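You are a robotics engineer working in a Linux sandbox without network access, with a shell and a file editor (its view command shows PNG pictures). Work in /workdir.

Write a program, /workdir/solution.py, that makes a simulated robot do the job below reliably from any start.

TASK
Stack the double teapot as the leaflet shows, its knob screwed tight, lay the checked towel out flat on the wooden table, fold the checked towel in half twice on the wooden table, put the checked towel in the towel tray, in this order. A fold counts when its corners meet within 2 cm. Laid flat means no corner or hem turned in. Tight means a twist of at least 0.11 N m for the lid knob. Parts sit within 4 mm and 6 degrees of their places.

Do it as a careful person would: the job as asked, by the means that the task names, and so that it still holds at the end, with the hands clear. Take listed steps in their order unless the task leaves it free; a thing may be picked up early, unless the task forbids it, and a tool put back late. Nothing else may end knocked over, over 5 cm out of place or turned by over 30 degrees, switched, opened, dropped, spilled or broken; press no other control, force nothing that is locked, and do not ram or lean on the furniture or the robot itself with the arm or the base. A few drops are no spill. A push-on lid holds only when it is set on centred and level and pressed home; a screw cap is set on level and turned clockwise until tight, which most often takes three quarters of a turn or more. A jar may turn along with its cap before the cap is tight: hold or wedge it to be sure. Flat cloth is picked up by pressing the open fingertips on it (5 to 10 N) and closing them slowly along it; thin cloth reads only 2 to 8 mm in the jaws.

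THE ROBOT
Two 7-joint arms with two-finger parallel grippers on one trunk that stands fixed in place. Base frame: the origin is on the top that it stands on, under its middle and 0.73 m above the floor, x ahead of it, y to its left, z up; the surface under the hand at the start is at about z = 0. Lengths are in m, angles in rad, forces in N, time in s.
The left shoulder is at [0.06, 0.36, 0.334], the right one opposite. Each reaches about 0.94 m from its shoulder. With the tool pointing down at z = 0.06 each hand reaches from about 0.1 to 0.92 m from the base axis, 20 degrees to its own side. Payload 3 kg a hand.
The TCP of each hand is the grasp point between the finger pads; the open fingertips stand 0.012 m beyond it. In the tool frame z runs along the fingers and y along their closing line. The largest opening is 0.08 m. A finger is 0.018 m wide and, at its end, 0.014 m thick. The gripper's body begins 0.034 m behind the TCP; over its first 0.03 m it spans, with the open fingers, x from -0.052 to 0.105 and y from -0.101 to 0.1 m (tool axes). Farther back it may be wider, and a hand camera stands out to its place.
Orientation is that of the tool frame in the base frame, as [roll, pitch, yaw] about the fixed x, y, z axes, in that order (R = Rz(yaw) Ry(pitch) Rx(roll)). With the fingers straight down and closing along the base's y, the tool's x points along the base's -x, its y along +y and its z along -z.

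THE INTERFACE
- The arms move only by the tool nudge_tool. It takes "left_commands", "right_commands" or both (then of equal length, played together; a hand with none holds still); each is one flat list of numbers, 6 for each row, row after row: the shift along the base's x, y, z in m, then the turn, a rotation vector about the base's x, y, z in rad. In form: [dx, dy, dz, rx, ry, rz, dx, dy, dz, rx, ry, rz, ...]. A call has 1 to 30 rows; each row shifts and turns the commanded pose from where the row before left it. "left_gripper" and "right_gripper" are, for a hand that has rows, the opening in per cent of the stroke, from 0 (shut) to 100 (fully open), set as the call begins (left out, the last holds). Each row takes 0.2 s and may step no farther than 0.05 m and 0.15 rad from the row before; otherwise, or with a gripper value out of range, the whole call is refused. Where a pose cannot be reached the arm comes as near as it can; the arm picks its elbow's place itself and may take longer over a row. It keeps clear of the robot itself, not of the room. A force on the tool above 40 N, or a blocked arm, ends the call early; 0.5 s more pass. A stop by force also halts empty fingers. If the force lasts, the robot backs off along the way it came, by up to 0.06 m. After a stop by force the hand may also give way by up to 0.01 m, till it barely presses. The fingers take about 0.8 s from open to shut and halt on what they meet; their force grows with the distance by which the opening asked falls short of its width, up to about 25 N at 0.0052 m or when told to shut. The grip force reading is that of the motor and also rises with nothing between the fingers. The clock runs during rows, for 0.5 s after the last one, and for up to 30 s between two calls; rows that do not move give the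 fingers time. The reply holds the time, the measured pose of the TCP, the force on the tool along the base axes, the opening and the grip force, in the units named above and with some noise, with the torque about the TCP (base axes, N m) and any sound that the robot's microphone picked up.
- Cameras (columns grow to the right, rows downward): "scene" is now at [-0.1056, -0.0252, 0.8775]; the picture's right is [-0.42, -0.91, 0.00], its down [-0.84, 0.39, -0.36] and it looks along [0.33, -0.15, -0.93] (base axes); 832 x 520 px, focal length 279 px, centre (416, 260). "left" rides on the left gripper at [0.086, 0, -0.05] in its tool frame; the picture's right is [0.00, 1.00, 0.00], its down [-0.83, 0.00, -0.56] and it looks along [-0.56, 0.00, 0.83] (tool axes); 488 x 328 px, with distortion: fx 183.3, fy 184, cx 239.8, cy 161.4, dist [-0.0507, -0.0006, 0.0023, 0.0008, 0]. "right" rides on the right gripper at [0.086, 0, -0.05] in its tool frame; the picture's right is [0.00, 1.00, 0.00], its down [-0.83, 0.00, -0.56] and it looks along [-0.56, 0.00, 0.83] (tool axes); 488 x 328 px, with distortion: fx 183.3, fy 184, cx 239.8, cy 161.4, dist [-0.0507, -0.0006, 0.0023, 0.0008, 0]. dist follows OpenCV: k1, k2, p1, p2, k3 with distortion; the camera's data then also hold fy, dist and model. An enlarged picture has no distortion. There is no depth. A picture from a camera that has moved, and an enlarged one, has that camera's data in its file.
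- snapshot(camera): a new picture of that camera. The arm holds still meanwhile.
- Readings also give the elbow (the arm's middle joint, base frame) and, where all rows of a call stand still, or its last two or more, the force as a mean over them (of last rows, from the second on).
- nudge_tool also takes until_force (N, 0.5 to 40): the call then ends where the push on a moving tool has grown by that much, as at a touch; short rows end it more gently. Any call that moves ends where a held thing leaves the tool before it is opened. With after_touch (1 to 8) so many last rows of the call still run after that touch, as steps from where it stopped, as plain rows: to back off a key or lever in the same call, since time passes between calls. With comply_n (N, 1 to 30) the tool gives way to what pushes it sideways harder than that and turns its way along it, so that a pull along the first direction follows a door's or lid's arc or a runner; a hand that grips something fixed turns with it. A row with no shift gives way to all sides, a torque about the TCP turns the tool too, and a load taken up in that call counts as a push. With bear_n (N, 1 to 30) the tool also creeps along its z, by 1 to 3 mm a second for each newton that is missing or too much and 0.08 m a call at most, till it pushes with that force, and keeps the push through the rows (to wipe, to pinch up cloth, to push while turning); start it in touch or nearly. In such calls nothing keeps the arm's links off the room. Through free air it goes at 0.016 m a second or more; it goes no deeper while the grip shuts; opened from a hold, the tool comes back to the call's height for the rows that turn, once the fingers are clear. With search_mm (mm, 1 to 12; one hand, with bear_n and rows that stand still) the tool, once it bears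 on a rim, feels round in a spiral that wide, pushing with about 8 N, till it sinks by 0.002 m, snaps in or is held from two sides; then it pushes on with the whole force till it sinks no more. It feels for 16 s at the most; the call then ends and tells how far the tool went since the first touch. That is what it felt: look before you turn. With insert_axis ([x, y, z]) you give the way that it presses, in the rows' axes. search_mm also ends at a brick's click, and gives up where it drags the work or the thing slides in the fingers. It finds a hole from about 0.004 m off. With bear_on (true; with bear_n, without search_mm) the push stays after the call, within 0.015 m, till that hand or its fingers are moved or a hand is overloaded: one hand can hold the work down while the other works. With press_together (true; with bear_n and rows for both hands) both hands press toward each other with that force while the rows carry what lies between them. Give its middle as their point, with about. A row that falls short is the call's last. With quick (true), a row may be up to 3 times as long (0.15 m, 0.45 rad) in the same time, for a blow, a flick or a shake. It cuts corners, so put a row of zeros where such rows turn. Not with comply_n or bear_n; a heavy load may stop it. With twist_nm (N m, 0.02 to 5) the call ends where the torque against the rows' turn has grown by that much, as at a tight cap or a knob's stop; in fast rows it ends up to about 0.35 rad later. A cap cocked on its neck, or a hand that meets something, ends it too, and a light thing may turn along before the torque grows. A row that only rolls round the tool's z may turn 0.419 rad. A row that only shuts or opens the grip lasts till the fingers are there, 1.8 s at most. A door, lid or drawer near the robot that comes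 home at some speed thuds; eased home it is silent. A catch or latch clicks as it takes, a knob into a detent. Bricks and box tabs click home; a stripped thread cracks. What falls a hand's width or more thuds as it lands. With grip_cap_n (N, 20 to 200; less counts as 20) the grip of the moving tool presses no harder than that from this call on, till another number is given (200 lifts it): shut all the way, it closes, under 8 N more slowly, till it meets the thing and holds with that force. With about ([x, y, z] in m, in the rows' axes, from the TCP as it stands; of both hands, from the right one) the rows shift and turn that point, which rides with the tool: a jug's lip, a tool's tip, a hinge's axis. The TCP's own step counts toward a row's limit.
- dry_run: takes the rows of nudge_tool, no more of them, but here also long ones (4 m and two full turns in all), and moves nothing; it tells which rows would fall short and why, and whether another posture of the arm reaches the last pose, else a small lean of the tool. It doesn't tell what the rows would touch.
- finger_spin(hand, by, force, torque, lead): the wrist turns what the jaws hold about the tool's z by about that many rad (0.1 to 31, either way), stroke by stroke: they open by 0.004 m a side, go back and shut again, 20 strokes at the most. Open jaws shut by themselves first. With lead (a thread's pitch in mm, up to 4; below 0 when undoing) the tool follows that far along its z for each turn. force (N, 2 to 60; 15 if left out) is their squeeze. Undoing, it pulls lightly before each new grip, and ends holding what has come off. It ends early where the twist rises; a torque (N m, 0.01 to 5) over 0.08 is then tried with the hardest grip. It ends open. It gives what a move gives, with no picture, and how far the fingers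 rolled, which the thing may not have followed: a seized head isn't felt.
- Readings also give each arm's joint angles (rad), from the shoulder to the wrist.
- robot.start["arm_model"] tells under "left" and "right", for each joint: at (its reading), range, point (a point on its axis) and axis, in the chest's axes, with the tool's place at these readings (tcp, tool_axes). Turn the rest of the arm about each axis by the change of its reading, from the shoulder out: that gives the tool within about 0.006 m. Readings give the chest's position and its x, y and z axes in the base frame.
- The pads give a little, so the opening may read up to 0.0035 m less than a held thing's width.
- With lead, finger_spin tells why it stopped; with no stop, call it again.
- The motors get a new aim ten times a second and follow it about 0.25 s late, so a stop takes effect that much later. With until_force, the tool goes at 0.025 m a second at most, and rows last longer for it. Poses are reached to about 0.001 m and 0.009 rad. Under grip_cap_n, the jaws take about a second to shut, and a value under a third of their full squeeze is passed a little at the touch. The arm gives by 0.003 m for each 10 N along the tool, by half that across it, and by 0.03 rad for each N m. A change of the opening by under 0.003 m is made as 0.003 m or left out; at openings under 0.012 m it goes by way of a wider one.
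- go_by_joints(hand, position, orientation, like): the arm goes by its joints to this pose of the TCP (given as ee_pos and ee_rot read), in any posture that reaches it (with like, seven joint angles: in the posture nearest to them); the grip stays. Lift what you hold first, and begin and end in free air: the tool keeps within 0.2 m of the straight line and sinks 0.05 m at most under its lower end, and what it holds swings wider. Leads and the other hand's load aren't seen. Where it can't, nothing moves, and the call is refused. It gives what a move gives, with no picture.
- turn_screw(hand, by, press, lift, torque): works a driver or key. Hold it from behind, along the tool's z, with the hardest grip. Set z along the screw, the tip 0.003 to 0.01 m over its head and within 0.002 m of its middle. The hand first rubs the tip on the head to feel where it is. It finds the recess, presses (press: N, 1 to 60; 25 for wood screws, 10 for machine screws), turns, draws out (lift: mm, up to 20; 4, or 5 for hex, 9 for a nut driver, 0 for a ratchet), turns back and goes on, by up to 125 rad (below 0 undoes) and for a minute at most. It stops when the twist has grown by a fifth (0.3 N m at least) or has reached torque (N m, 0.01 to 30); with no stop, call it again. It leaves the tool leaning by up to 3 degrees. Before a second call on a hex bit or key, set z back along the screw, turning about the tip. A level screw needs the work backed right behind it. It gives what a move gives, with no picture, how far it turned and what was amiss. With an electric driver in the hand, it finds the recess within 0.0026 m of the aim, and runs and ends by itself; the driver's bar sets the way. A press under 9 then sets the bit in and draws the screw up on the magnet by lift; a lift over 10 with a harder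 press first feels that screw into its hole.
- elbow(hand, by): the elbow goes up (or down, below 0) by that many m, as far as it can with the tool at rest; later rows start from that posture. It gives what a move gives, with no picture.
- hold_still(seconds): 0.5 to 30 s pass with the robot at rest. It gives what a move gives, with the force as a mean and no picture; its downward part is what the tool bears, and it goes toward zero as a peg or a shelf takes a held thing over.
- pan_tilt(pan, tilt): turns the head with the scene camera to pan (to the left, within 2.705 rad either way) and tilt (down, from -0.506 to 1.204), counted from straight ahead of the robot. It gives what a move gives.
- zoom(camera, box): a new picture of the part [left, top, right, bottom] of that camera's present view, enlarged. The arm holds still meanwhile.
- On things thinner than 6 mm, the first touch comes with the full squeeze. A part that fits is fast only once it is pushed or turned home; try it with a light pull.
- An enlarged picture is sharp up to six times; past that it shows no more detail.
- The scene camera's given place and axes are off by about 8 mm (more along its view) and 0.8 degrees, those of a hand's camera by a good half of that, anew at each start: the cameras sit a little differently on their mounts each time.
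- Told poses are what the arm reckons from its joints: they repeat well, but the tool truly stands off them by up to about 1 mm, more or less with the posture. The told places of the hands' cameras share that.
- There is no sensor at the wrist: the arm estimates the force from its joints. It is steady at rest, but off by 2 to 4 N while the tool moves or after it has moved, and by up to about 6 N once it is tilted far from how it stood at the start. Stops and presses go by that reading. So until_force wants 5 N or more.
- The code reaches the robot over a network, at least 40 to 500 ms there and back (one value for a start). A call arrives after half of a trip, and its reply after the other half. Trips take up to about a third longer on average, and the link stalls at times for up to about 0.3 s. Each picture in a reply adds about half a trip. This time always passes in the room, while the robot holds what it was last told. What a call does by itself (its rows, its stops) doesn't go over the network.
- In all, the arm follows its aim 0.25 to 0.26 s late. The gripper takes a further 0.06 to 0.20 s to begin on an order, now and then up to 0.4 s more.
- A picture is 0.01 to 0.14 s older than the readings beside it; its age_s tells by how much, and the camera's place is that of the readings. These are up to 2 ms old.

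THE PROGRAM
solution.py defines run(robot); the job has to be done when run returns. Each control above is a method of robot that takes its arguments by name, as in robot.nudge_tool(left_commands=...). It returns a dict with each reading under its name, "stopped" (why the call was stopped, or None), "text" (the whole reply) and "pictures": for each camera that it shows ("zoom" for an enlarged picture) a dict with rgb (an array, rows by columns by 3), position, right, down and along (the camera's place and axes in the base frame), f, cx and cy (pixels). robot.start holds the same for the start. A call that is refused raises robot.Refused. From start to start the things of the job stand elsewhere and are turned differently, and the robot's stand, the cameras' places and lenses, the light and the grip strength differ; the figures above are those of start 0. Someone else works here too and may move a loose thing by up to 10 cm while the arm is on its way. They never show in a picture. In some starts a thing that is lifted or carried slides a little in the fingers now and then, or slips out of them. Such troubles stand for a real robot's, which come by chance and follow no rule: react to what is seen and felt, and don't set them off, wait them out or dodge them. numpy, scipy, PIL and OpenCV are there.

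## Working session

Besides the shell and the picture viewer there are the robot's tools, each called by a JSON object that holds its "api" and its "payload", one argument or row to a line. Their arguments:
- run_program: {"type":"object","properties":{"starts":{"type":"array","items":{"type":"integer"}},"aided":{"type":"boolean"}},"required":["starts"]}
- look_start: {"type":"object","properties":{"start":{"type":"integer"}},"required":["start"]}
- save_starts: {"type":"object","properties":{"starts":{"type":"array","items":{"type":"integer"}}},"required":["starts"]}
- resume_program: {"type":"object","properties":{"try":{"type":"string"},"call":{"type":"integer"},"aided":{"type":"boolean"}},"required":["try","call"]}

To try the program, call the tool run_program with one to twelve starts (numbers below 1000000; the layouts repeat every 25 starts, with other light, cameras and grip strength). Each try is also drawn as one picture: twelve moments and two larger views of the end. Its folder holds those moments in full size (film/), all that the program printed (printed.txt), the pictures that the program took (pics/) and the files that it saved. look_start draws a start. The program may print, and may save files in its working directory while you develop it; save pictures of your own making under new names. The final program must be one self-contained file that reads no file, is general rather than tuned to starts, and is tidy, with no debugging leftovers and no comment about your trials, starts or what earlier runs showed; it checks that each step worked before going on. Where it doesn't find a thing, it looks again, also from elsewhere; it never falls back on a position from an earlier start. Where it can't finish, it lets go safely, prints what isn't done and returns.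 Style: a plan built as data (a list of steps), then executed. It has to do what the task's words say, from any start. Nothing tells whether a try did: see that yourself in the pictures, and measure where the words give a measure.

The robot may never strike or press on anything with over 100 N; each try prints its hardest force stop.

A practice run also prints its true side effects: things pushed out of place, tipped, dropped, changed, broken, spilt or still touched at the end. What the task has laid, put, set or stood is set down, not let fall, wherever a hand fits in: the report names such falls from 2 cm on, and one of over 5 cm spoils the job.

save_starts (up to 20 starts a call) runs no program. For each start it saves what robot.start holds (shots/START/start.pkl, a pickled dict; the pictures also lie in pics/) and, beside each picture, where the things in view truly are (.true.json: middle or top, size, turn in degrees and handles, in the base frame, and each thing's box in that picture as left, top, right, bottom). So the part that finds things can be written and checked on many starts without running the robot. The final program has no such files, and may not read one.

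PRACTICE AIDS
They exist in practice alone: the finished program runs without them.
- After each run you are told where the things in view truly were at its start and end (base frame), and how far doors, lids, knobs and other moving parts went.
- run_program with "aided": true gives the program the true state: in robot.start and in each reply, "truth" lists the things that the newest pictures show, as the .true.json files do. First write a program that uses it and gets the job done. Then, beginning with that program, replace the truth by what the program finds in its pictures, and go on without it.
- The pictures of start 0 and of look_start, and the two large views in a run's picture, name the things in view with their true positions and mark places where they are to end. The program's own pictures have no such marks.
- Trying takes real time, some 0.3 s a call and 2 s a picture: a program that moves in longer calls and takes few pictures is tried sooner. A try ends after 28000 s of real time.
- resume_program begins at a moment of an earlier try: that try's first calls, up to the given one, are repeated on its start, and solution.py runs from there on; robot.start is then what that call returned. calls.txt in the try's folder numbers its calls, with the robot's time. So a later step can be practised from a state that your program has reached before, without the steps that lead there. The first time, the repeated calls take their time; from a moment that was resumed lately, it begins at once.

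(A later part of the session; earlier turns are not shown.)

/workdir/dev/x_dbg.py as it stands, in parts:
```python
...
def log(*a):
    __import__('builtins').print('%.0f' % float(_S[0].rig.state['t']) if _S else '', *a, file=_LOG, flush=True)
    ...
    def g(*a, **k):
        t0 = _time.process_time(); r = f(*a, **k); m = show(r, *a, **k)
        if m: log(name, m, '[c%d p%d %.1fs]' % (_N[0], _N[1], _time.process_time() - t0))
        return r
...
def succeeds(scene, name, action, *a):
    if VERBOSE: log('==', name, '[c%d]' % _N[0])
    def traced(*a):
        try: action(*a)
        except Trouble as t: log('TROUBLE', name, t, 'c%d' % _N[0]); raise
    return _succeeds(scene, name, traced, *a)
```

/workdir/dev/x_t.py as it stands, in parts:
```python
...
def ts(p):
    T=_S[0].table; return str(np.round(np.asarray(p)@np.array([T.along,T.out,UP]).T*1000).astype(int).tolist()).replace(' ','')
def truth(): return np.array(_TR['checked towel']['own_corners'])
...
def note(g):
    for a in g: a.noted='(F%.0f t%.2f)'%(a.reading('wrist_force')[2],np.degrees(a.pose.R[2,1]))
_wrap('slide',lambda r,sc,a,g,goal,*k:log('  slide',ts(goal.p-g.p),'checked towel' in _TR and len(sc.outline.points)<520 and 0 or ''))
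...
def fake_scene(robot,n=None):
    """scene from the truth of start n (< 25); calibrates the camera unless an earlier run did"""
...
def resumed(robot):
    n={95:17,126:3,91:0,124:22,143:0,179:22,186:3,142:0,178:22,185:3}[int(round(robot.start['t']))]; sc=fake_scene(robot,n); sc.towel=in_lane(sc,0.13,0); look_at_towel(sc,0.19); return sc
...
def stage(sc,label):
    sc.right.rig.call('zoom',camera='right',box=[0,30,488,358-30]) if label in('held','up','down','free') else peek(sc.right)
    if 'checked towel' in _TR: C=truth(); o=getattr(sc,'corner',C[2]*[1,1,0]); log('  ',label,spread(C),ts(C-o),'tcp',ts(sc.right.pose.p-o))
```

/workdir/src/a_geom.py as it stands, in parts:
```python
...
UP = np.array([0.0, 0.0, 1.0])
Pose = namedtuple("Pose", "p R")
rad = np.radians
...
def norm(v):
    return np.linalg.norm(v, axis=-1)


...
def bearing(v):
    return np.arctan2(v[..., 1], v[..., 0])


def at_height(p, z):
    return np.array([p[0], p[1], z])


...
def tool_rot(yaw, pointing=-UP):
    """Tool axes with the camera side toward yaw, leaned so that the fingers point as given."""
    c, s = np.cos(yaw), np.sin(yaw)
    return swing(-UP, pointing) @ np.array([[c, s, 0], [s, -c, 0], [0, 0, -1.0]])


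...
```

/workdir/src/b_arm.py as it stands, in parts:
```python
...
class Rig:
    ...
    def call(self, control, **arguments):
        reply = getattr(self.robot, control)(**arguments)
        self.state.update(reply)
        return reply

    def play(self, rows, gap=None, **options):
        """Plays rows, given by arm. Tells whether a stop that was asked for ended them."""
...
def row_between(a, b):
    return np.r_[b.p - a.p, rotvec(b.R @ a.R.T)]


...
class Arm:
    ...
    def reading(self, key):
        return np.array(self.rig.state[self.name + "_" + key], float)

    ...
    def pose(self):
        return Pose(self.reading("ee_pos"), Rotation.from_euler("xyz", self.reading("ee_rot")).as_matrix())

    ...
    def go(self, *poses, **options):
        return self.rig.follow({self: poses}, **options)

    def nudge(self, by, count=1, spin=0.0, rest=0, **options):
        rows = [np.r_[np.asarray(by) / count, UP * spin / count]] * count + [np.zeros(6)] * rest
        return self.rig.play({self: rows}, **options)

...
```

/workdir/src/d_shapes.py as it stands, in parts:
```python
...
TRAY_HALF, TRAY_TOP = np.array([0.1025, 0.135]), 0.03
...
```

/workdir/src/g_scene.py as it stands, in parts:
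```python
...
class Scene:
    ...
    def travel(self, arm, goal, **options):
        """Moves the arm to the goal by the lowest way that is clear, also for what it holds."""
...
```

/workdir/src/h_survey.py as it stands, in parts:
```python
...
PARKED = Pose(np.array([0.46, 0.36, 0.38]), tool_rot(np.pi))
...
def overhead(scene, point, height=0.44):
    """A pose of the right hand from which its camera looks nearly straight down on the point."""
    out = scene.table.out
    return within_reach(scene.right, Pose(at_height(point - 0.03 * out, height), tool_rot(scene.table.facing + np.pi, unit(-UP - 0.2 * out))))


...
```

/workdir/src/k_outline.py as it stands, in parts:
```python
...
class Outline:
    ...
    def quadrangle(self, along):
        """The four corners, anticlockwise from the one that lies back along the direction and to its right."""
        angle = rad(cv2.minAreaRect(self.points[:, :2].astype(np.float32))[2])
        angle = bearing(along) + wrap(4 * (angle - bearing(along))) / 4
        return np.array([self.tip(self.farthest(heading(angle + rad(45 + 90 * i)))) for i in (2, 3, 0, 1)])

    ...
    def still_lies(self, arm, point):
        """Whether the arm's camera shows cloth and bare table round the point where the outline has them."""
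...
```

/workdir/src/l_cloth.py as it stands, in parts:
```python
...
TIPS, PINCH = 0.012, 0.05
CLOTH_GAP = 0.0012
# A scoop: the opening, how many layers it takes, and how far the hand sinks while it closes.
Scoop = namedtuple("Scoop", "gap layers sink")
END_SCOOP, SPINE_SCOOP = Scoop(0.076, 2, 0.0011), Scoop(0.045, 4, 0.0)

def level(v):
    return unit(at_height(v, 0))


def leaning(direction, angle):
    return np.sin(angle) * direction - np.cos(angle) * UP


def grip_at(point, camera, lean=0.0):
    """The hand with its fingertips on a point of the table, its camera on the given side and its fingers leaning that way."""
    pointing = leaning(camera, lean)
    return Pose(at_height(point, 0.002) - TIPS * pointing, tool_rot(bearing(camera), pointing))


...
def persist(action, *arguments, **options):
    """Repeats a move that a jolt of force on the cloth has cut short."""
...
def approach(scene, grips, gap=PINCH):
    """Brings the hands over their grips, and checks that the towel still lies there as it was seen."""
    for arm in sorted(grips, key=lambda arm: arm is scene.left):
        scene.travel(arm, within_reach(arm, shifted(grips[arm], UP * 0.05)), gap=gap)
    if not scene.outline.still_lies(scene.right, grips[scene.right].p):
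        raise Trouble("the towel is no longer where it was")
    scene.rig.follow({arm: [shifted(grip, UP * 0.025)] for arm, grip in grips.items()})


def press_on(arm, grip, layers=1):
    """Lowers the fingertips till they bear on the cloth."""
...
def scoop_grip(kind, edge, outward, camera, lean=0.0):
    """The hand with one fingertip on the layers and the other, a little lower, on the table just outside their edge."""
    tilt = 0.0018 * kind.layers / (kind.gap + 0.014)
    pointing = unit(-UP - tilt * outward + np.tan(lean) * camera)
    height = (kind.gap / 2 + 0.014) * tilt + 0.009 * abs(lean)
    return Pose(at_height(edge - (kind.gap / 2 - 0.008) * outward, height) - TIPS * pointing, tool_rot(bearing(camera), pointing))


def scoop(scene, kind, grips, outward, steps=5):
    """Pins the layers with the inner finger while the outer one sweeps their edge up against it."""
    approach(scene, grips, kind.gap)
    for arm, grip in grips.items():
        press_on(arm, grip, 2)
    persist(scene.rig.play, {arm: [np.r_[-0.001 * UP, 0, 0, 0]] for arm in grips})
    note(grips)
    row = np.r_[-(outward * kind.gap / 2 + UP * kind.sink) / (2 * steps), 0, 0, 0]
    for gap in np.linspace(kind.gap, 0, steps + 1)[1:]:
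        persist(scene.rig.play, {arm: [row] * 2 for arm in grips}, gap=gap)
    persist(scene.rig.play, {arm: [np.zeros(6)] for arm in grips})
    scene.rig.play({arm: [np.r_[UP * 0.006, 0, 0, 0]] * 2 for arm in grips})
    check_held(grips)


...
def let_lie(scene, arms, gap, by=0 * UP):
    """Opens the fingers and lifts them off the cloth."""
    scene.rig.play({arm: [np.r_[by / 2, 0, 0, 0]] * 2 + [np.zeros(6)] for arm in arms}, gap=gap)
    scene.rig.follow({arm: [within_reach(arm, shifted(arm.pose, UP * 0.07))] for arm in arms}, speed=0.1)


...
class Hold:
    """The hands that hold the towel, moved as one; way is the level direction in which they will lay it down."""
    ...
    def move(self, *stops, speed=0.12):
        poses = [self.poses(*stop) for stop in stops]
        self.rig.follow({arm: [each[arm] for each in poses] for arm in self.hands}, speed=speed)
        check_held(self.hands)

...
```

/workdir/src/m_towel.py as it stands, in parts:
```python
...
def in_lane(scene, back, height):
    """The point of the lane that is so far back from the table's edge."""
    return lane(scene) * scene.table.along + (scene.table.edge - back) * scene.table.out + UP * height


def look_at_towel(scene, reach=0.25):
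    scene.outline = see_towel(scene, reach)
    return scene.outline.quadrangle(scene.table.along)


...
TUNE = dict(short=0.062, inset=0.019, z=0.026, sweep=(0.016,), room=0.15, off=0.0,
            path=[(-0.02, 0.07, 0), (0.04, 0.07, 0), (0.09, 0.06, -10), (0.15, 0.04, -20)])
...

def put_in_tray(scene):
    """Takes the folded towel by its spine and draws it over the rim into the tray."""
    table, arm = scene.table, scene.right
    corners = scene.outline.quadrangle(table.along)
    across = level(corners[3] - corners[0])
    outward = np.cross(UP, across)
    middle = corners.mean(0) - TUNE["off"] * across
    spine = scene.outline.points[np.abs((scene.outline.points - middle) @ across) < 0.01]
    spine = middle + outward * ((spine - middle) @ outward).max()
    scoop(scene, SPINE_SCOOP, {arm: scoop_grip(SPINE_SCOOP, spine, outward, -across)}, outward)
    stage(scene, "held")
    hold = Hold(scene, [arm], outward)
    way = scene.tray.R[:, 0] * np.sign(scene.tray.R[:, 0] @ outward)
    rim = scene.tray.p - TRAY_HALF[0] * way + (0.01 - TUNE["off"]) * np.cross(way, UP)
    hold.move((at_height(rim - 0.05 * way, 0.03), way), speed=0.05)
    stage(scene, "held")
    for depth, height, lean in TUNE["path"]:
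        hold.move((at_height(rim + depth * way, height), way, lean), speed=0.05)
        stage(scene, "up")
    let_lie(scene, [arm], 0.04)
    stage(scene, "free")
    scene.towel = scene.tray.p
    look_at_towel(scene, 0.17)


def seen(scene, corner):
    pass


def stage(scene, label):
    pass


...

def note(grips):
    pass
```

View /workdir/pics/m0.png

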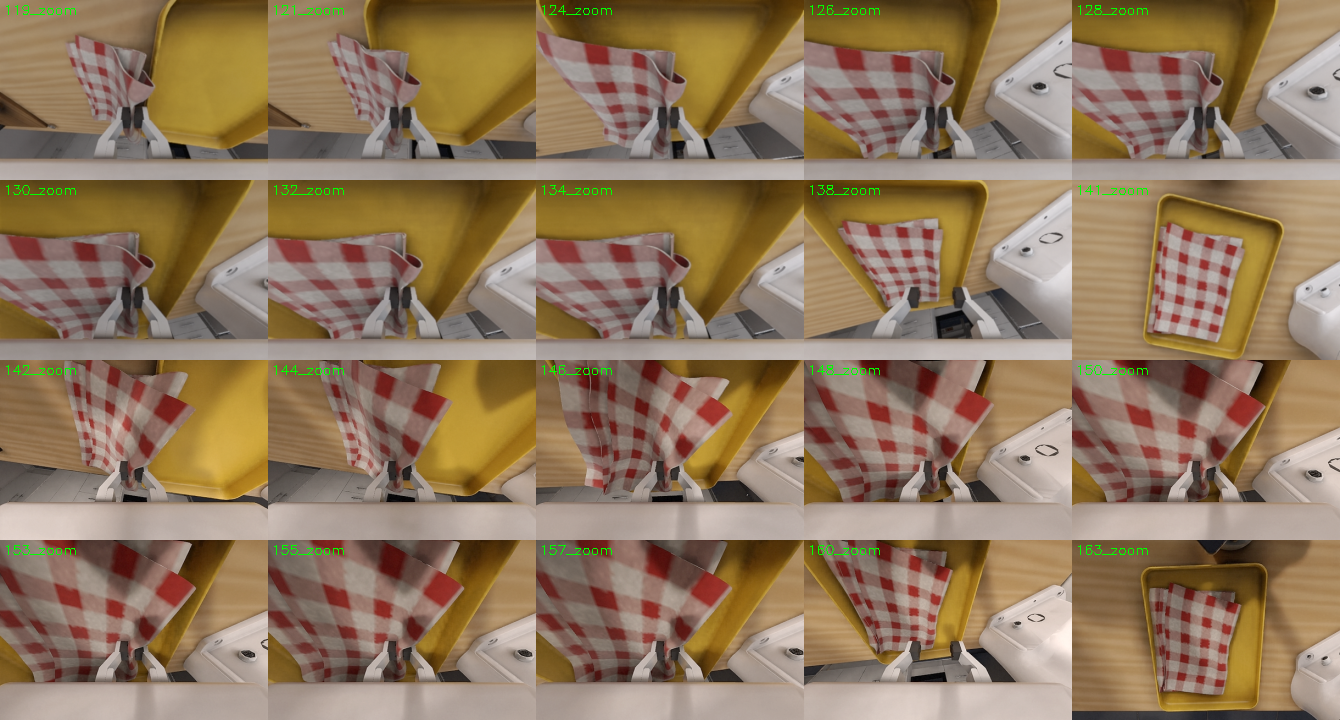

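```bash
cd /workdir; python - <<'E'
p='src/l_cloth.py'; s=open(p).read()
s=s.replace('''# A scoop: the opening, how many layers it takes, and how far the hand sinks while it closes.
Scoop = namedtuple("Scoop", "gap layers sink")
END_SCOOP, SPINE_SCOOP = Scoop(0.076, 2, 0.0011), Scoop(0.045, 4, 0.0)''','''# A scoop: the opening, how much higher the inner fingertip stands, how far the hand sinks after its touch and while it closes.
Scoop = namedtuple("Scoop", "gap step press sink")
END_SCOOP, SPINE_SCOOP = Scoop(0.076, 0.0036, 0.001, 0.0011), Scoop(0.06, 0.004, 0.0025, -0.0015)''')
s=s.replace('tilt = 0.0018 * kind.layers / (kind.gap + 0.014)','tilt = kind.step / (kind.gap + 0.014)')
s=s.replace('''        press_on(arm, grip, 2)
    persist(scene.rig.play, {arm: [np.r_[-0.001 * UP, 0, 0, 0]] for arm in grips})''','''        press_on(arm, grip, 3)
    persist(scene.rig.play, {arm: [np.r_[-kind.press * UP, 0, 0, 0]] for arm in grips})''')
s=s.replace('''    if not scene.outline.still_lies(scene.right, grips[scene.right].p):''','''    if scene.right in grips and not scene.outline.still_lies(scene.right, grips[scene.right].p):''')
open(p,'w').write(s)
p='src/m_towel.py'; s=open(p).read()
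s=s.replace('''    table, arm = scene.table, scene.right
    corners = scene.outline.quadrangle(table.along)
    across = level(corners[3] - corners[0])''','''    table, arm = scene.table, scene.left
    scene.travel(scene.right, overhead(scene, scene.towel + 0.25 * table.along, 0.38))
    corners = scene.outline.quadrangle(table.along)
    across = level(corners[3] - corners[0])''')
s=s.replace('scoop_grip(SPINE_SCOOP, spine, outward, -across)','scoop_grip(SPINE_SCOOP, spine, outward, across)')
s=s.replace('''    let_lie(scene, [arm], 0.04)
    stage(scene, "free")''','''    let_lie(scene, [arm], SPINE_SCOOP.gap, 0.01 * way)
    stage(scene, "free")''')
open(p,'w').write(s)
p='dev/x_t.py'; s=open(p).read()
s=s.replace("sc.right.rig.call('zoom',camera='right',box=[0,30,488,358-30]) if label","sc.right.rig.call('zoom',camera='left',box=[0,30,488,358-30]) if label")
s=s.replace("'tcp',ts(sc.right.pose.p-o))","'tcp',ts(min(sc.arms,key=lambda a:norm(a.pose.p-o)).pose.p-o))")
s=s.replace("a.noted='(F%.0f t%.2f)'%(a.reading('wrist_force')[2],np.degrees(a.pose.R[2,1]))","a.noted='(F%.0f z%.1f)'%(a.reading('wrist_force')[2],1000*(a.pose.p[2]-g[a].p[2]))")
open(p,'w').write(s)
E
cat > dev/x_e.py <<'E'
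def run(robot):
    sc=resumed(robot)
    P=[(-0.02, 0.07, 0), (0.07, 0.07, -5), (0.13,0.028,-10)]
    TUNE.update({0:dict(off=0.045,path=P),22:dict(off=0.045,path=P)}[sc.n])
    succeeds(sc,'tray',put_in_tray)
E
./mx
```

```text
(no output)
```

{"api": "resume_program", "payload": {
  "try": "069_start0",
  "call": 74,
  "aided": true
}}

```text
start 0: the program ran to its end; ended at 172 s after 23 calls; force stops 0; side effects: check towel is still touched; picture: runs/078_start0/film.png
truly, at the start (base frame, m): enamel kettle middle [0.559, -0.315, 0.06], turned 45.0 degrees; enamel teapot middle [0.643, -0.446, 0.05], turned 45.0 degrees; tea strainer middle [0.757, -0.478, 0.028], turned 127.0 degrees; teapot lid middle [0.852, -0.378, 0.02], turned 0.0 degrees; knob collar middle [0.612, -0.112, 0.004], turned 166.0 degrees; lid knob middle [0.751, -0.333, 0.02], turned -158.0 degrees; checked towel middle [0.356, -0.076, 0.01], its own corners [[0.54, -0.034, 0.001], [0.321, 0.109, 0.019], [0.355, -0.083, 0.014], [0.387, -0.279, 0.002]], 59% lying open; wooden table top [0.265, -0.251, 0.0], turned 135.0 degrees; towel tray top [0.182, 0.142, 0.004], turned 123.0 degrees; teapot leaflet middle [0.471, -0.629, 0.133], turned 139.0 degrees; drying board middle [0.622, -0.339, 0.005], turned 135.0 degrees
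truly, at the end (base frame, m): enamel kettle middle [0.559, -0.315, 0.06], turned 45.0 degrees; enamel teapot middle [0.643, -0.446, 0.05], turned 45.0 degrees; tea strainer middle [0.757, -0.478, 0.028], turned 127.0 degrees; teapot lid middle [0.852, -0.378, 0.02], turned 0.0 degrees; knob collar middle [0.612, -0.112, 0.004], turned 166.0 degrees; lid knob middle [0.751, -0.333, 0.02], turned -158.0 degrees; checked towel middle [0.219, 0.07, 0.038], its own corners [[0.14, -0.014, 0.029], [0.153, -0.024, 0.019], [0.151, -0.019, 0.014], [0.161, -0.009, 0.005]], 22% lying open; wooden table top [0.265, -0.251, 0.0], turned 135.0 degrees; towel tray top [0.182, 0.142, 0.004], turned 123.0 degrees; towel tray middle [0.182, 0.142, 0.015], turned 123.0 degrees; drying board middle [0.622, -0.339, 0.005], turned 135.0 degrees
```

{"api": "resume_program", "payload": {
  "try": "070_start22",
  "call": 92,
  "aided": true
}}

```text
start 22: the program ran to its end; ended at 214 s after 27 calls; force stops 0; side effects: none; picture: runs/079_start22/film.png
truly, at the start (base frame, m): enamel kettle middle [0.57, -0.386, 0.06], turned 46.0 degrees; enamel teapot middle [0.658, -0.515, 0.05], turned 46.0 degrees; tea strainer middle [0.864, -0.374, 0.028], turned 30.0 degrees; teapot lid middle [0.727, -0.338, 0.03], turned 136.0 degrees; knob collar middle [0.816, -0.602, 0.004], turned 1.0 degrees; lid knob middle [0.605, -0.183, 0.01], turned 104.0 degrees; checked towel middle [0.352, -0.211, 0.01], its own corners [[0.537, -0.18, 0.001], [0.318, -0.013, 0.001], [0.351, -0.219, 0.013], [0.37, -0.415, 0.002]], 60% lying open; wooden table top [0.265, -0.322, 0.0], turned 135.0 degrees; towel tray top [0.175, 0.12, 0.004], turned 137.0 degrees; teapot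 leaflet middle [0.481, -0.71, 0.133], turned 143.0 degrees
truly, at the end (base frame, m): enamel kettle middle [0.57, -0.386, 0.06], turned 46.0 degrees; enamel teapot middle [0.658, -0.515, 0.05], turned 46.0 degrees; tea strainer middle [0.864, -0.374, 0.028], turned 30.0 degrees; teapot lid middle [0.727, -0.338, 0.03], turned 136.0 degrees; knob collar middle [0.816, -0.602, 0.004], turned 1.0 degrees; lid knob middle [0.605, -0.183, 0.01], turned 104.0 degrees; checked towel middle [0.184, 0.106, 0.009], its own corners [[0.148, -0.006, 0.006], [0.165, -0.009, 0.015], [0.163, -0.011, 0.005], [0.17, -0.002, 0.005]], 26% lying open; wooden table top [0.265, -0.322, 0.0], turned 135.0 degrees; towel tray top [0.175, 0.12, 0.004], turned 137.0 degrees; towel tray middle [0.175, 0.12, 0.015], turned 137.0 degrees; drying board middle [0.635, -0.409, 0.005], turned 136.0 degrees
```

```bash
cd /workdir && ./lg 078; ./lg 079; C=4 dev/last 8 0.6 078 079
```

```text
-- 078_start0
144   see 0.0308 [148 204 149 210] mis 11 c3 F2 13 [[-6,-6,6],[7,-1,5],[3,0,2],[-3,7,1]] z32
162   scoop l 4.0 (F4 z0.1)
162    held 17 [[-12,-9,5],[4,-1,4],[0,0,2],[-7,6,1]] tcp [-111,53,26]
166    held 19 [[-16,-6,3],[3,0,4],[0,0,2],[-4,8,1]] tcp [-100,75,30]
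168    up 19 [[-17,-3,3],[2,-1,4],[0,0,2],[-3,8,1]] tcp [-66,86,70]
172    up 32 [[-11,-4,29],[5,-2,19],[0,0,14],[0,14,5]] tcp [-66,94,70]
172    call 23  ['left hand an: row 1 (row 1: joint 4 at its end (1 is at the shoulder); short by 0.005 m and 0.0 rad)'] [0.5758, -0.2352, 0.38]
172 TROUBLE tray the left arm falls short c23
-- 079_start22
180   see 0.0305 [146 205 148 205] mis 7 c3 F2 13 [[-1,-5,7],[3,0,9],[2,-2,2],[-5,7,1]] z23
197    call 12 in row 2 (left hand): the held thing left the tool; the commanded pose i [] [0.5776, -0.3053, 0.38]
201   scoop l 3.3 (F5 z0.2)
201    held 17 [[-13,-7,3],[-1,3,11],[0,0,2],[-9,8,1]] tcp [-111,57,29]
205    held 20 [[-16,-7,2],[-1,2,12],[0,0,2],[-8,8,1]] tcp [-110,64,30]
207    up 20 [[-16,-6,3],[0,3,12],[0,0,2],[-8,9,1]] tcp [-86,67,69]
210    up 36 [[-4,-6,32],[11,3,22],[0,0,9],[-6,16,3]] tcp [-89,68,70]
212    up 22 [[-15,-6,7],[0,3,15],[0,0,5],[-1,11,5]] tcp [-109,65,28]
214    call 27  ["left hand  arm can: row 1 (row 1: the arm would meet the robot's body; short by 0.007 m and 0.0 rad)"] [0.5776, -0.3053, 0.38]
214 TROUBLE tray the left arm falls short c27
```

View /workdir/pics/m0.png

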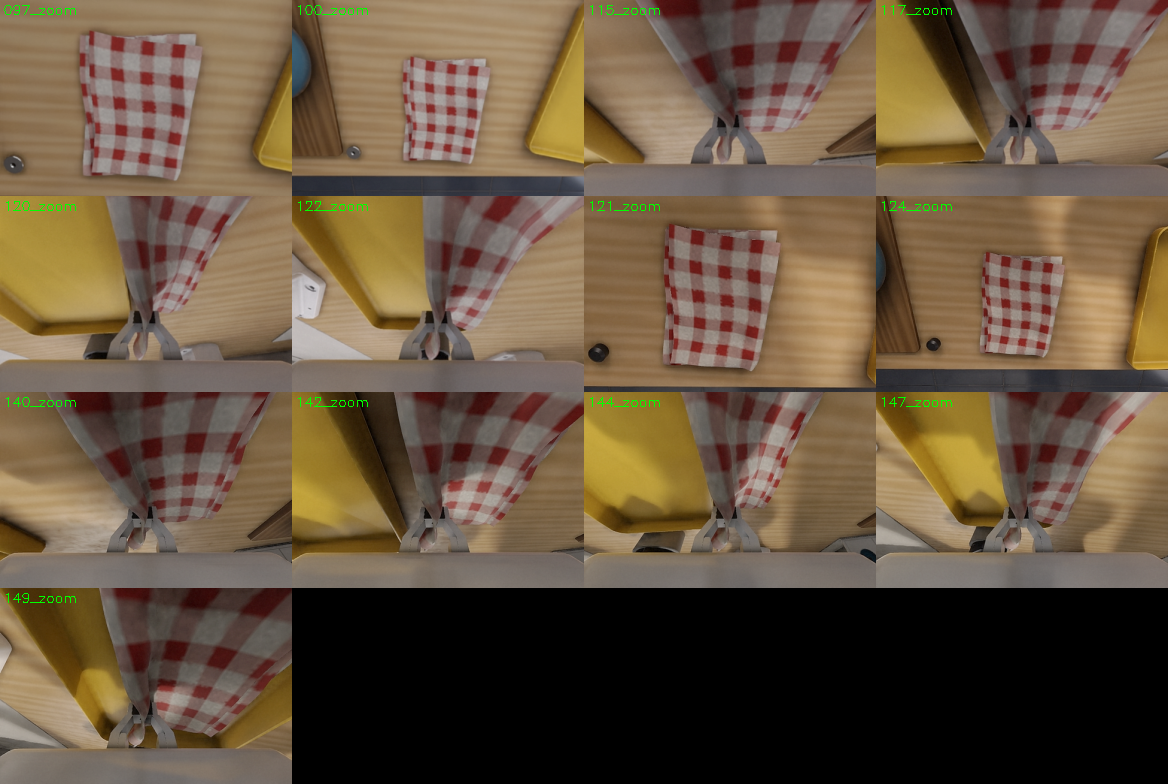

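```bash
cd /workdir; cat > dev/x_e.py <<'E'
def run(robot):
    sc=fake_scene(robot,0); T=sc.table
    P=lambda t,s,z,cam,lean:Pose(t*T.along+s*T.out+z*UP,tool_rot(bearing(cam*T.out),leaning(-T.along,rad(lean))))
    for arm,cam in ((sc.right,1),(sc.right,-1),(sc.left,1)):
        if arm is sc.left: sc.travel(sc.right,overhead(sc,in_lane(sc,0.15,0)+0.25*T.along,0.38))
        else: sc.travel(sc.left,PARKED)
        sc.travel(arm,P(0.2,0.22,0.13,cam,0))
        for z,lean in ((0.03,0),(0.03,10),(0.11,0),(0.11,25)):
            out=[]
            for s in (0.15,0.19,0.23,0.27):
                ts_=np.linspace(0.19,-0.1,30); ps=[arm.pose]+[P(t,s,z,cam,lean) for t in ts_]
                r=robot.dry_run(**{arm.name+'_commands':np.array([row_between(a,b) for a,b in zip(ps,ps[1:])]).ravel().tolist()})
                m=__import__('re').search(r'row (\d+): ([^;]*)',r['text'])
                out.append('%d:%s'%(1000*s,'ok' if not m else '%d %s'%(1000*ts_[int(m[1])-1],m[2][-10:])))
            log(arm.name,cam,z,lean,out)
    log(r['text'][:700]); log(list(r))
E
./mx
```

```text
(no output)
```

{"api": "run_program", "payload": {
  "starts": [0],
  "aided": true
}}

```text
start 0: the program ran to its end; ended at 28 s after 54 calls; force stops 0; side effects: none; picture: runs/080_start0/film.png
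truly, at the start (base frame, m): enamel kettle middle [0.559, -0.315, 0.06], turned 45.0 degrees; enamel teapot middle [0.643, -0.446, 0.05], turned 45.0 degrees; tea strainer middle [0.757, -0.478, 0.028], turned 127.0 degrees; teapot lid middle [0.852, -0.378, 0.02], turned 0.0 degrees; knob collar middle [0.612, -0.112, 0.004], turned 166.0 degrees; lid knob middle [0.751, -0.333, 0.02], turned -158.0 degrees; checked towel middle [0.356, -0.076, 0.01], its own corners [[0.54, -0.034, 0.001], [0.321, 0.109, 0.019], [0.355, -0.083, 0.014], [0.387, -0.279, 0.002]], 59% lying open; wooden table top [0.265, -0.251, 0.0], turned 135.0 degrees; towel tray top [0.182, 0.142, 0.004], turned 123.0 degrees; teapot leaflet middle [0.471, -0.629, 0.133], turned 139.0 degrees; drying board middle [0.622, -0.339, 0.005], turned 135.0 degrees
truly, at the end (base frame, m): enamel kettle middle [0.559, -0.315, 0.06], turned 45.0 degrees; enamel teapot middle [0.643, -0.446, 0.05], turned 45.0 degrees; tea strainer middle [0.757, -0.478, 0.028], turned 127.0 degrees; teapot lid middle [0.852, -0.378, 0.02], turned 0.0 degrees; knob collar middle [0.612, -0.112, 0.004], turned 166.0 degrees; lid knob middle [0.751, -0.333, 0.02], turned -158.0 degrees; checked towel middle [0.356, -0.076, 0.01], its own corners [[0.54, -0.034, 0.001], [0.321, 0.109, 0.019], [0.355, -0.083, 0.014], [0.387, -0.279, 0.002]], 59% lying open; wooden table top [0.265, -0.251, 0.0], turned 135.0 degrees; towel tray top [0.182, 0.142, 0.004], turned 123.0 degrees; towel tray middle [0.182, 0.142, 0.015], turned 123.0 degrees; drying board middle [0.622, -0.339, 0.005], turned 135.0 degrees
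```

```bash
cd /workdir && ./lg 080 900
```

```text
-- 080_start0
10 right 1 0.03 0 ['150:ok', "190:-70 bot's body", "230:-30 bot's body", "270:-10 bot's body"]
10 right 1 0.03 10 ['150:ok', "190:-80 bot's body", "230:-40 bot's body", "270:-20 bot's body"]
10 right 1 0.11 0 ['150:-100  other arm', '190:-70  other arm', "230:-30 bot's body", "270:-20 bot's body"]
10 right 1 0.11 25 ['150:ok', '190:ok', "230:-80 bot's body", "270:-60 bot's body"]
18 right -1 0.03 0 ['150:ok', "190:-80 bot's body", "230:-30 bot's body", "270:-10 bot's body"]
18 right -1 0.03 10 ['150:ok', "190:-90 bot's body", "230:-40 bot's body", "270:-20 bot's body"]
18 right -1 0.11 0 ['150:-100  other arm', '190:-70  other arm', "230:-30 bot's body", "270:-20 bot's body"]
18 right -1 0.11 25 ['150:ok', '190:ok', '230:-70  other arm', '270:-60  other arm']
27 left 1 0.03 0 ['150:ok', "190:-70 bot's body", "230:-30 bot's body", '270:-10  shoulder)']
27 left 1 0.03 10 ['150:-90  shoulder)', '190:-50  shoulder)', '230:-40  shoulder)', "270:-20 bot's body"]
27 left 1 0.11 0 ['150:0  shoulder)', '190:19  shoulder)', '230:29  shoulder)', '270:39  shoulder)']
27 left 1 0.11 25 ['150:-100  shoulder)', '190:-80  shoulder)', '230:-70  shoulder)', '270:-60  shoulder)']
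27 left hand would fall short: row 26, 27, 28, 29, 30 (row 26: joint 2, 4 at its end (1 is at the shoulder); short by 0.007 m and 0.0 rad; no clear posture reaches the last pose from here)
27 ['stopped', 'text', 'left hand would fall short', 'truth', 'pictures']
```

```bash
cd /workdir; python - <<'E'
p='src/l_cloth.py'; s=open(p).read()
s=s.replace('Scoop(0.06, 0.004, 0.0025, -0.0015)','Scoop(0.076, 0.0062, 0.001, 0.0003)')
open(p,'w').write(s)
p='src/m_towel.py'; s=open(p).read()
a=s.index('def put_in_tray'); b=s.index('def seen(scene')
s=s[:a]+'''def put_in_tray(scene):
    """Takes the folded towel by its open edge and lays it in the tray."""
    table, arm = scene.table, scene.right
    corners = scene.outline.quadrangle(table.along)
    across = level(corners[2] - corners[1])
    outward = np.cross(across, UP)
    middle = corners.mean(0) - TUNE["off"] * across
    edge = scene.outline.points[np.abs((scene.outline.points - middle) @ across) < 0.01]
    edge = middle + outward * ((edge - middle) @ outward).max()
    scoop(scene, SPINE_SCOOP, {arm: scoop_grip(SPINE_SCOOP, edge, outward, -across)}, outward)
    stage(scene, "held")
    hold = Hold(scene, [arm], outward)
    way = scene.tray.R[:, 0] * np.sign(scene.tray.R[:, 0] @ outward)
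    centre = scene.tray.p - TUNE["off"] * np.cross(UP, way)
    hold.move((at_height(hold.middle - 0.03 * outward, 0.09), outward), (at_height(hold.middle - 0.06 * outward, TUNE["lift"]), outward), speed=0.06)
    stage(scene, "up")
    for depth, height, lean in TUNE["path"]:
        hold.move((at_height(centre + depth * way, height), way, lean), speed=0.06)
        stage(scene, "up")
    for gap in np.linspace(0, SPINE_SCOOP.gap, 4)[1:]:
        scene.rig.play({arm: [np.r_[way * SPINE_SCOOP.gap / 12, 0, 0, 0]] * 2}, gap=gap)
    stage(scene, "up")
    let_lie(scene, [arm], SPINE_SCOOP.gap)
    stage(scene, "free")
    scene.towel = scene.tray.p
    look_at_towel(scene, 0.17)


'''+s[b:]
open(p,'w').write(s)
p='dev/x_t.py'; s=open(p).read()
s=s.replace("sc.right.rig.call('zoom',camera='left',box=[0,30,488,358-30]) if label","sc.right.rig.call('zoom',camera='right',box=[0,30,488,358-30]) if label")
open(p,'w').write(s)
E
cat > dev/x_e.py <<'E'
def run(robot):
    sc=resumed(robot)
    TUNE.update(off=0.02,lift=0.17,path=[(-0.04,0.17,0),(-0.04,0.10,0),(0.0,0.05,0),(0.005,0.022,0)])
    succeeds(sc,'tray',put_in_tray)
E
./mx
```

```text
(no output)
```

{"api": "resume_program", "payload": {
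  "try": "070_start22",
  "call": 92,
  "aided": true
}}

```text
start 22: the program ran to its end; ended at 222 s after 36 calls; force stops 0; side effects: none; picture: runs/081_start22/film.png
truly, at the start (base frame, m): enamel kettle middle [0.57, -0.386, 0.06], turned 46.0 degrees; enamel teapot middle [0.658, -0.515, 0.05], turned 46.0 degrees; tea strainer middle [0.864, -0.374, 0.028], turned 30.0 degrees; teapot lid middle [0.727, -0.338, 0.03], turned 136.0 degrees; knob collar middle [0.816, -0.602, 0.004], turned 1.0 degrees; lid knob middle [0.605, -0.183, 0.01], turned 104.0 degrees; checked towel middle [0.352, -0.211, 0.01], its own corners [[0.537, -0.18, 0.001], [0.318, -0.013, 0.001], [0.351, -0.219, 0.013], [0.37, -0.415, 0.002]], 60% lying open; wooden table top [0.265, -0.322, 0.0], turned 135.0 degrees; towel tray top [0.175, 0.12, 0.004], turned 137.0 degrees; teapot leaflet middle [0.481, -0.71, 0.133], turned 143.0 degrees
truly, at the end (base frame, m): enamel kettle middle [0.57, -0.386, 0.06], turned 46.0 degrees; enamel teapot middle [0.658, -0.515, 0.05], turned 46.0 degrees; tea strainer middle [0.864, -0.374, 0.028], turned 30.0 degrees; teapot lid middle [0.727, -0.338, 0.03], turned 136.0 degrees; knob collar middle [0.816, -0.602, 0.004], turned 1.0 degrees; lid knob middle [0.605, -0.183, 0.01], turned 104.0 degrees; checked towel middle [0.157, 0.133, 0.014], its own corners [[0.129, 0.016, 0.005], [0.133, 0.023, 0.005], [0.116, 0.036, 0.005], [0.114, 0.06, 0.005]], 24% lying open; wooden table top [0.265, -0.322, 0.0], turned 135.0 degrees; towel tray top [0.176, 0.119, 0.004], turned 137.0 degrees; towel tray middle [0.176, 0.119, 0.015], turned 137.0 degrees
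```

```bash
cd /workdir && ./lg 081; C=5 dev/last 10 0.6 081
```

```text
-- 081_start22
180   see 0.0304 [144 206 149 206] mis 7 c3 F2 13 [[-1,-5,7],[3,0,9],[2,-2,2],[-5,7,1]] z23
196   scoop r 4.5 (F4 z0.9)
196    held 20 [[1,-1,25],[4,5,17],[0,0,8],[-8,13,14]] tcp [-24,63,27]
200    up 31 [[-1,-6,173],[4,8,159],[0,0,151],[-23,0,151]] tcp [-29,58,171]
207    up 30 [[-1,-7,170],[2,11,158],[0,0,148],[-23,-5,150]] tcp [-39,51,170]
209    up 32 [[1,-6,99],[6,11,88],[0,0,76],[-22,-4,79]] tcp [-36,53,100]
211    up 30 [[4,10,35],[6,11,33],[0,0,21],[-23,1,28]] tcp [-31,55,50]
213    up 28 [[7,20,9],[8,19,6],[0,0,5],[-18,6,5]] tcp [-24,65,27]
216    up 46 [[23,-5,5],[21,3,5],[0,0,5],[-18,16,5]] tcp [26,83,22]
219    free 46 [[23,-5,5],[21,3,5],[0,0,5],[-18,16,5]] tcp [26,82,91]
222   see 0.0264 [126 190 130 205] mis 20 c36 F2 46 [[17,-8,5],[15,-1,5],[-7,-3,5],[-25,12,5]] z28
```

View /workdir/pics/m0.png

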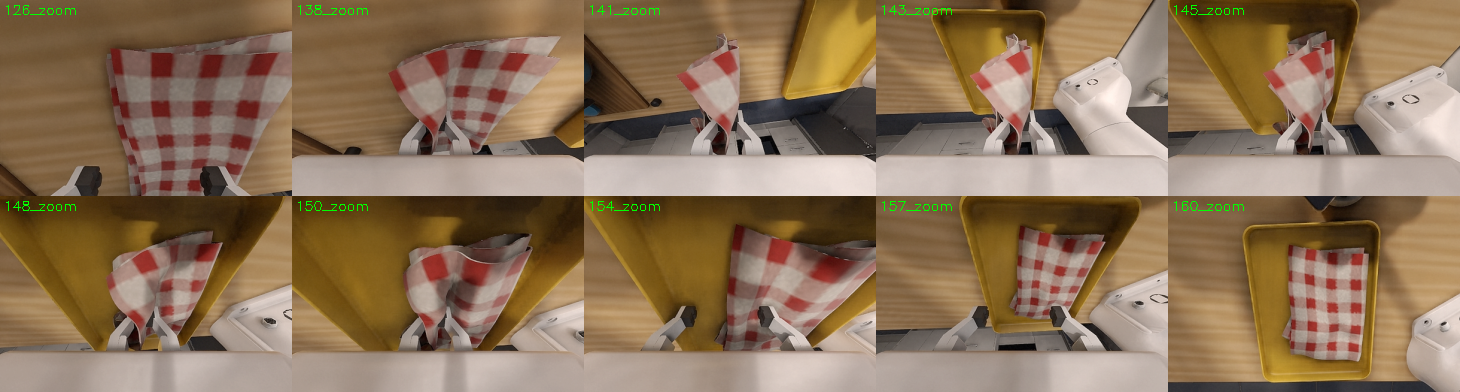

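```bash
cd /workdir; python - <<'E'
p='src/l_cloth.py'; s=open(p).read()
s=s.replace('Scoop(0.076, 0.0062, 0.001, 0.0003)','Scoop(0.05, 0.0, 0.003, 0.0)')
s=s.replace('''    note(grips)
    row = np.r_[-(outward''','''    note(grips)
    probe(scene, "pinned")
    row = np.r_[-(outward''')
s=s.replace('''{arm: [row] * 2 for arm in grips}, gap=gap)
''','''{arm: [row] * 2 for arm in grips}, gap=gap)
        probe(scene, "gap %.3f" % gap)
''')
open(p,'w').write(s)
p='src/m_towel.py'; s=open(p).read()
a=s.index('def put_in_tray'); b=s.index('def seen(scene')
s=s[:a]+'''def put_in_tray(scene):
    """Takes the folded towel by its spine and draws it over the rim into the tray."""
    table, arm = scene.table, scene.right
    corners = scene.outline.quadrangle(table.along)
    across = level(corners[3] - corners[0])
    outward = np.cross(UP, across)
    middle = corners.mean(0) - TUNE["off"] * across
    spine = scene.outline.points[np.abs((scene.outline.points - middle) @ across) < 0.01]
    spine = middle + outward * ((spine - middle) @ outward).max()
    scoop(scene, SPINE_SCOOP, {arm: scoop_grip(SPINE_SCOOP, spine, outward, -across)}, outward)
    stage(scene, "held")
    hold = Hold(scene, [arm], outward)
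    way = scene.tray.R[:, 0] * np.sign(scene.tray.R[:, 0] @ outward)
    rim = scene.tray.p - TRAY_HALF[0] * way - TUNE["off"] * np.cross(way, UP)
    for depth, height in TUNE["path"]:
        hold.move((at_height(rim + depth * way, height), way), speed=0.05)
        stage(scene, "up")
    let_lie(scene, [arm], SPINE_SCOOP.gap)
    stage(scene, "free")
    scene.towel = scene.tray.p
    look_at_towel(scene, 0.17)


def probe(scene, label):
    pass


'''+s[b:]
open(p,'w').write(s)
E
cat >> dev/x_t.py <<'E'
def probe(sc,label):
    if not getattr(sc,'probing',0): return
    sc.right.rig.call('zoom',camera='right',box=[60,70,420,312]); C=truth()
    log('  ',label,ts(C-sc.base),'F%.0f z%.1f'%(sc.right.reading('wrist_force')[2],1000*(sc.right.pose.p[2]-TIPS)))
E
cat > dev/x_e.py <<'E'
def run(robot):
    sc=resumed(robot); sc.base=truth(); sc.probing=1
    TUNE.update(off=0.04,path=[(-0.03,0.07),(0.06,0.08),(0.135,0.03)])
    succeeds(sc,'tray',put_in_tray)
E
./mx
```

```text
(no output)
```

{"api": "resume_program", "payload": {
  "try": "070_start22",
  "call": 92,
  "aided": true
}}

```text
start 22: the program ran to its end; ended at 213 s after 34 calls; force stops 0; side effects: none; picture: runs/082_start22/film.png
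truly, at the start (base frame, m): enamel kettle middle [0.57, -0.386, 0.06], turned 46.0 degrees; enamel teapot middle [0.658, -0.515, 0.05], turned 46.0 degrees; tea strainer middle [0.864, -0.374, 0.028], turned 30.0 degrees; teapot lid middle [0.727, -0.338, 0.03], turned 136.0 degrees; knob collar middle [0.816, -0.602, 0.004], turned 1.0 degrees; lid knob middle [0.605, -0.183, 0.01], turned 104.0 degrees; checked towel middle [0.352, -0.211, 0.01], its own corners [[0.537, -0.18, 0.001], [0.318, -0.013, 0.001], [0.351, -0.219, 0.013], [0.37, -0.415, 0.002]], 60% lying open; wooden table top [0.265, -0.322, 0.0], turned 135.0 degrees; towel tray top [0.175, 0.12, 0.004], turned 137.0 degrees; teapot leaflet middle [0.481, -0.71, 0.133], turned 143.0 degrees
truly, at the end (base frame, m): enamel kettle middle [0.57, -0.386, 0.06], turned 46.0 degrees; enamel teapot middle [0.658, -0.515, 0.05], turned 46.0 degrees; tea strainer middle [0.864, -0.374, 0.028], turned 30.0 degrees; teapot lid middle [0.727, -0.338, 0.03], turned 136.0 degrees; knob collar middle [0.816, -0.602, 0.004], turned 1.0 degrees; lid knob middle [0.605, -0.183, 0.01], turned 104.0 degrees; checked towel middle [0.182, 0.086, 0.01], its own corners [[0.126, -0.014, 0.031], [0.148, -0.026, 0.015], [0.147, -0.028, 0.005], [0.152, -0.018, 0.005]], 26% lying open; wooden table top [0.265, -0.322, 0.0], turned 135.0 degrees; towel tray top [0.175, 0.12, 0.004], turned 137.0 degrees; towel tray middle [0.175, 0.12, 0.015], turned 137.0 degrees
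```

```bash
cd /workdir && ./lg 082; C=4 dev/last 12 0.65 082
```

```text
-- 082_start22
180   see 0.0305 [145 206 149 206] mis 7 c3 F2 13 [[-1,-5,7],[3,0,9],[2,-2,2],[-5,7,1]] z23
187    pinned [[0,0,0],[0,0,0],[0,0,0],[0,0,0]] F12 z3.7
189    gap 0.040 [[-2,-1,0],[-1,0,0],[-1,0,0],[-2,-1,0]] F8 z3.9
190    gap 0.030 [[-2,-1,0],[-1,0,0],[-1,0,0],[-1,0,0]] F10 z3.9
191    gap 0.020 [[-3,0,0],[-1,0,0],[-1,0,0],[-3,0,0]] F10 z4.2
192    gap 0.010 [[-1,-1,0],[1,0,1],[1,0,0],[1,0,0]] F7 z4.0
194    gap 0.000 [[5,-2,-1],[8,-1,1],[8,-1,0],[8,-1,0]] F8 z4.3
196   scoop r 7.8 (F12 z3.7)
196    held 16 [[-8,-7,5],[1,3,10],[0,0,2],[-7,8,1]] tcp [-116,69,25]
200    up 25 [[-20,-8,1],[1,2,12],[0,0,2],[-5,11,1]] tcp [-82,88,71]
203    up 26 [[-11,-10,18],[5,2,10],[0,0,1],[-8,11,1]] tcp [-95,84,80]
206    up 37 [[-23,-5,32],[0,1,16],[0,0,5],[-3,11,5]] tcp [-115,82,30]
210    free 36 [[-25,-5,31],[-1,2,15],[0,0,5],[-4,11,5]] tcp [-116,83,100]
212   see 0.0301 [149 205 145 205] mis 17 c34 F2 36 [[-18,-7,31],[7,0,15],[7,-2,5],[4,9,5]] z48
```

View /workdir/pics/m0.png

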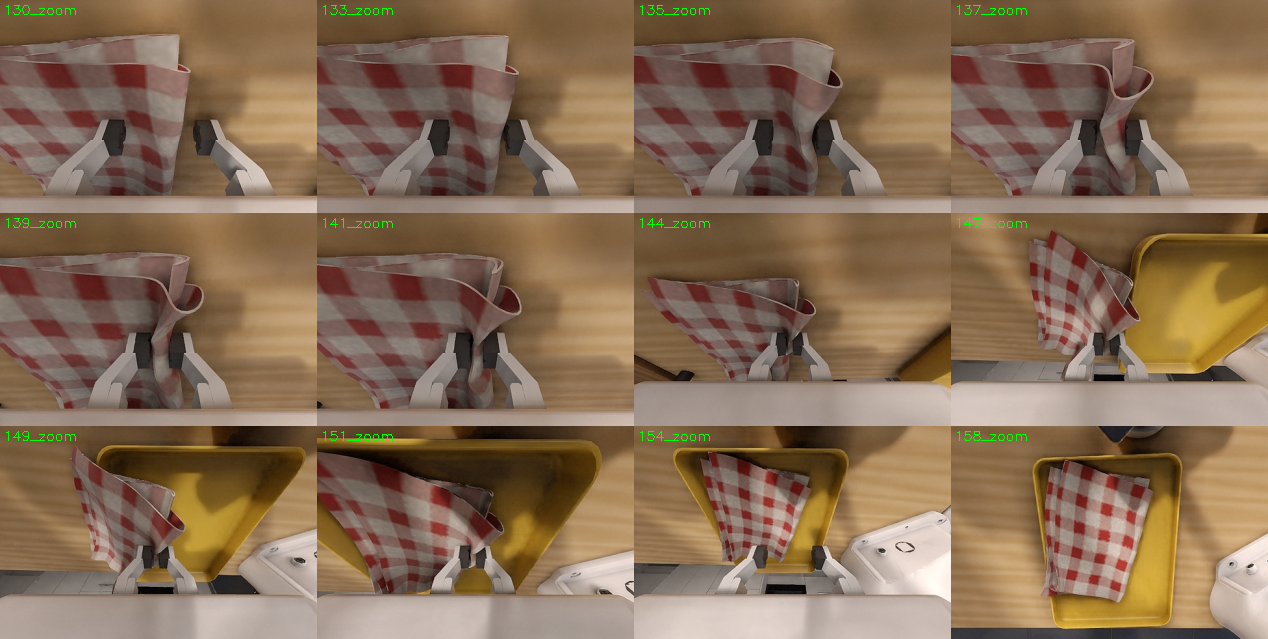

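```bash
cd /workdir; tail -n 1 runs/075_start0/calls.txt; sed -i 's/142:0,/142:0,177:0,/' dev/x_t.py; cat > dev/x_e.py <<'E'
def run(robot):
    sc=fake_scene(robot,0); sc.towel=sc.tray.p; Q=look_at_towel(sc,0.17); arm=sc.right; sc.base=truth(); sc.probing=1
    way,across=level(Q[1]-Q[0]),level(Q[3]-Q[0]); g=grip_at(Q[1]-0.075*way+0.035*across,-across)
    sc.travel(arm,Pose(at_height(g.p,0.06),g.R),gap=0.0)
    for h in (0.008,0.0065):
        arm.go(Pose(at_height(arm.pose.p,TIPS+0.004+h),g.R),speed=0.03); probe(sc,'down')
        for k in range(2):
            arm.nudge(way*0.006,2); probe(sc,'slid')
        arm.nudge(UP*0.02,2); probe(sc,'up')
    look_at_towel(sc,0.17)
E
./mx
```

```text
106 176.9 s zoom
```

{"api": "resume_program", "payload": {
  "try": "075_start0",
  "call": 106,
  "aided": true
}}

```text
start 0: the program ran to its end; ended at 196 s after 23 calls; force stops 0; side effects: none; picture: runs/083_start0/film.png
truly, at the start (base frame, m): enamel kettle middle [0.559, -0.315, 0.06], turned 45.0 degrees; enamel teapot middle [0.643, -0.446, 0.05], turned 45.0 degrees; tea strainer middle [0.757, -0.478, 0.028], turned 127.0 degrees; teapot lid middle [0.852, -0.378, 0.02], turned 0.0 degrees; knob collar middle [0.612, -0.112, 0.004], turned 166.0 degrees; lid knob middle [0.751, -0.333, 0.02], turned -158.0 degrees; checked towel middle [0.356, -0.076, 0.01], its own corners [[0.54, -0.034, 0.001], [0.321, 0.109, 0.019], [0.355, -0.083, 0.014], [0.387, -0.279, 0.002]], 59% lying open; wooden table top [0.265, -0.251, 0.0], turned 135.0 degrees; towel tray top [0.182, 0.142, 0.004], turned 123.0 degrees; teapot leaflet middle [0.471, -0.629, 0.133], turned 139.0 degrees; drying board middle [0.622, -0.339, 0.005], turned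 135.0 degrees
truly, at the end (base frame, m): enamel kettle middle [0.559, -0.315, 0.06], turned 45.0 degrees; enamel teapot middle [0.643, -0.446, 0.05], turned 45.0 degrees; tea strainer middle [0.757, -0.478, 0.028], turned 127.0 degrees; teapot lid middle [0.852, -0.378, 0.02], turned 0.0 degrees; knob collar middle [0.612, -0.112, 0.004], turned 166.0 degrees; lid knob middle [0.751, -0.333, 0.02], turned -158.0 degrees; checked towel middle [0.188, 0.162, 0.009], its own corners [[0.146, 0.056, 0.007], [0.166, 0.05, 0.009], [0.162, 0.044, 0.005], [0.17, 0.049, 0.005]], 27% lying open; wooden table top [0.265, -0.251, 0.0], turned 135.0 degrees; towel tray top [0.182, 0.142, 0.004], turned 123.0 degrees; towel tray middle [0.182, 0.142, 0.015], turned 123.0 degrees
```

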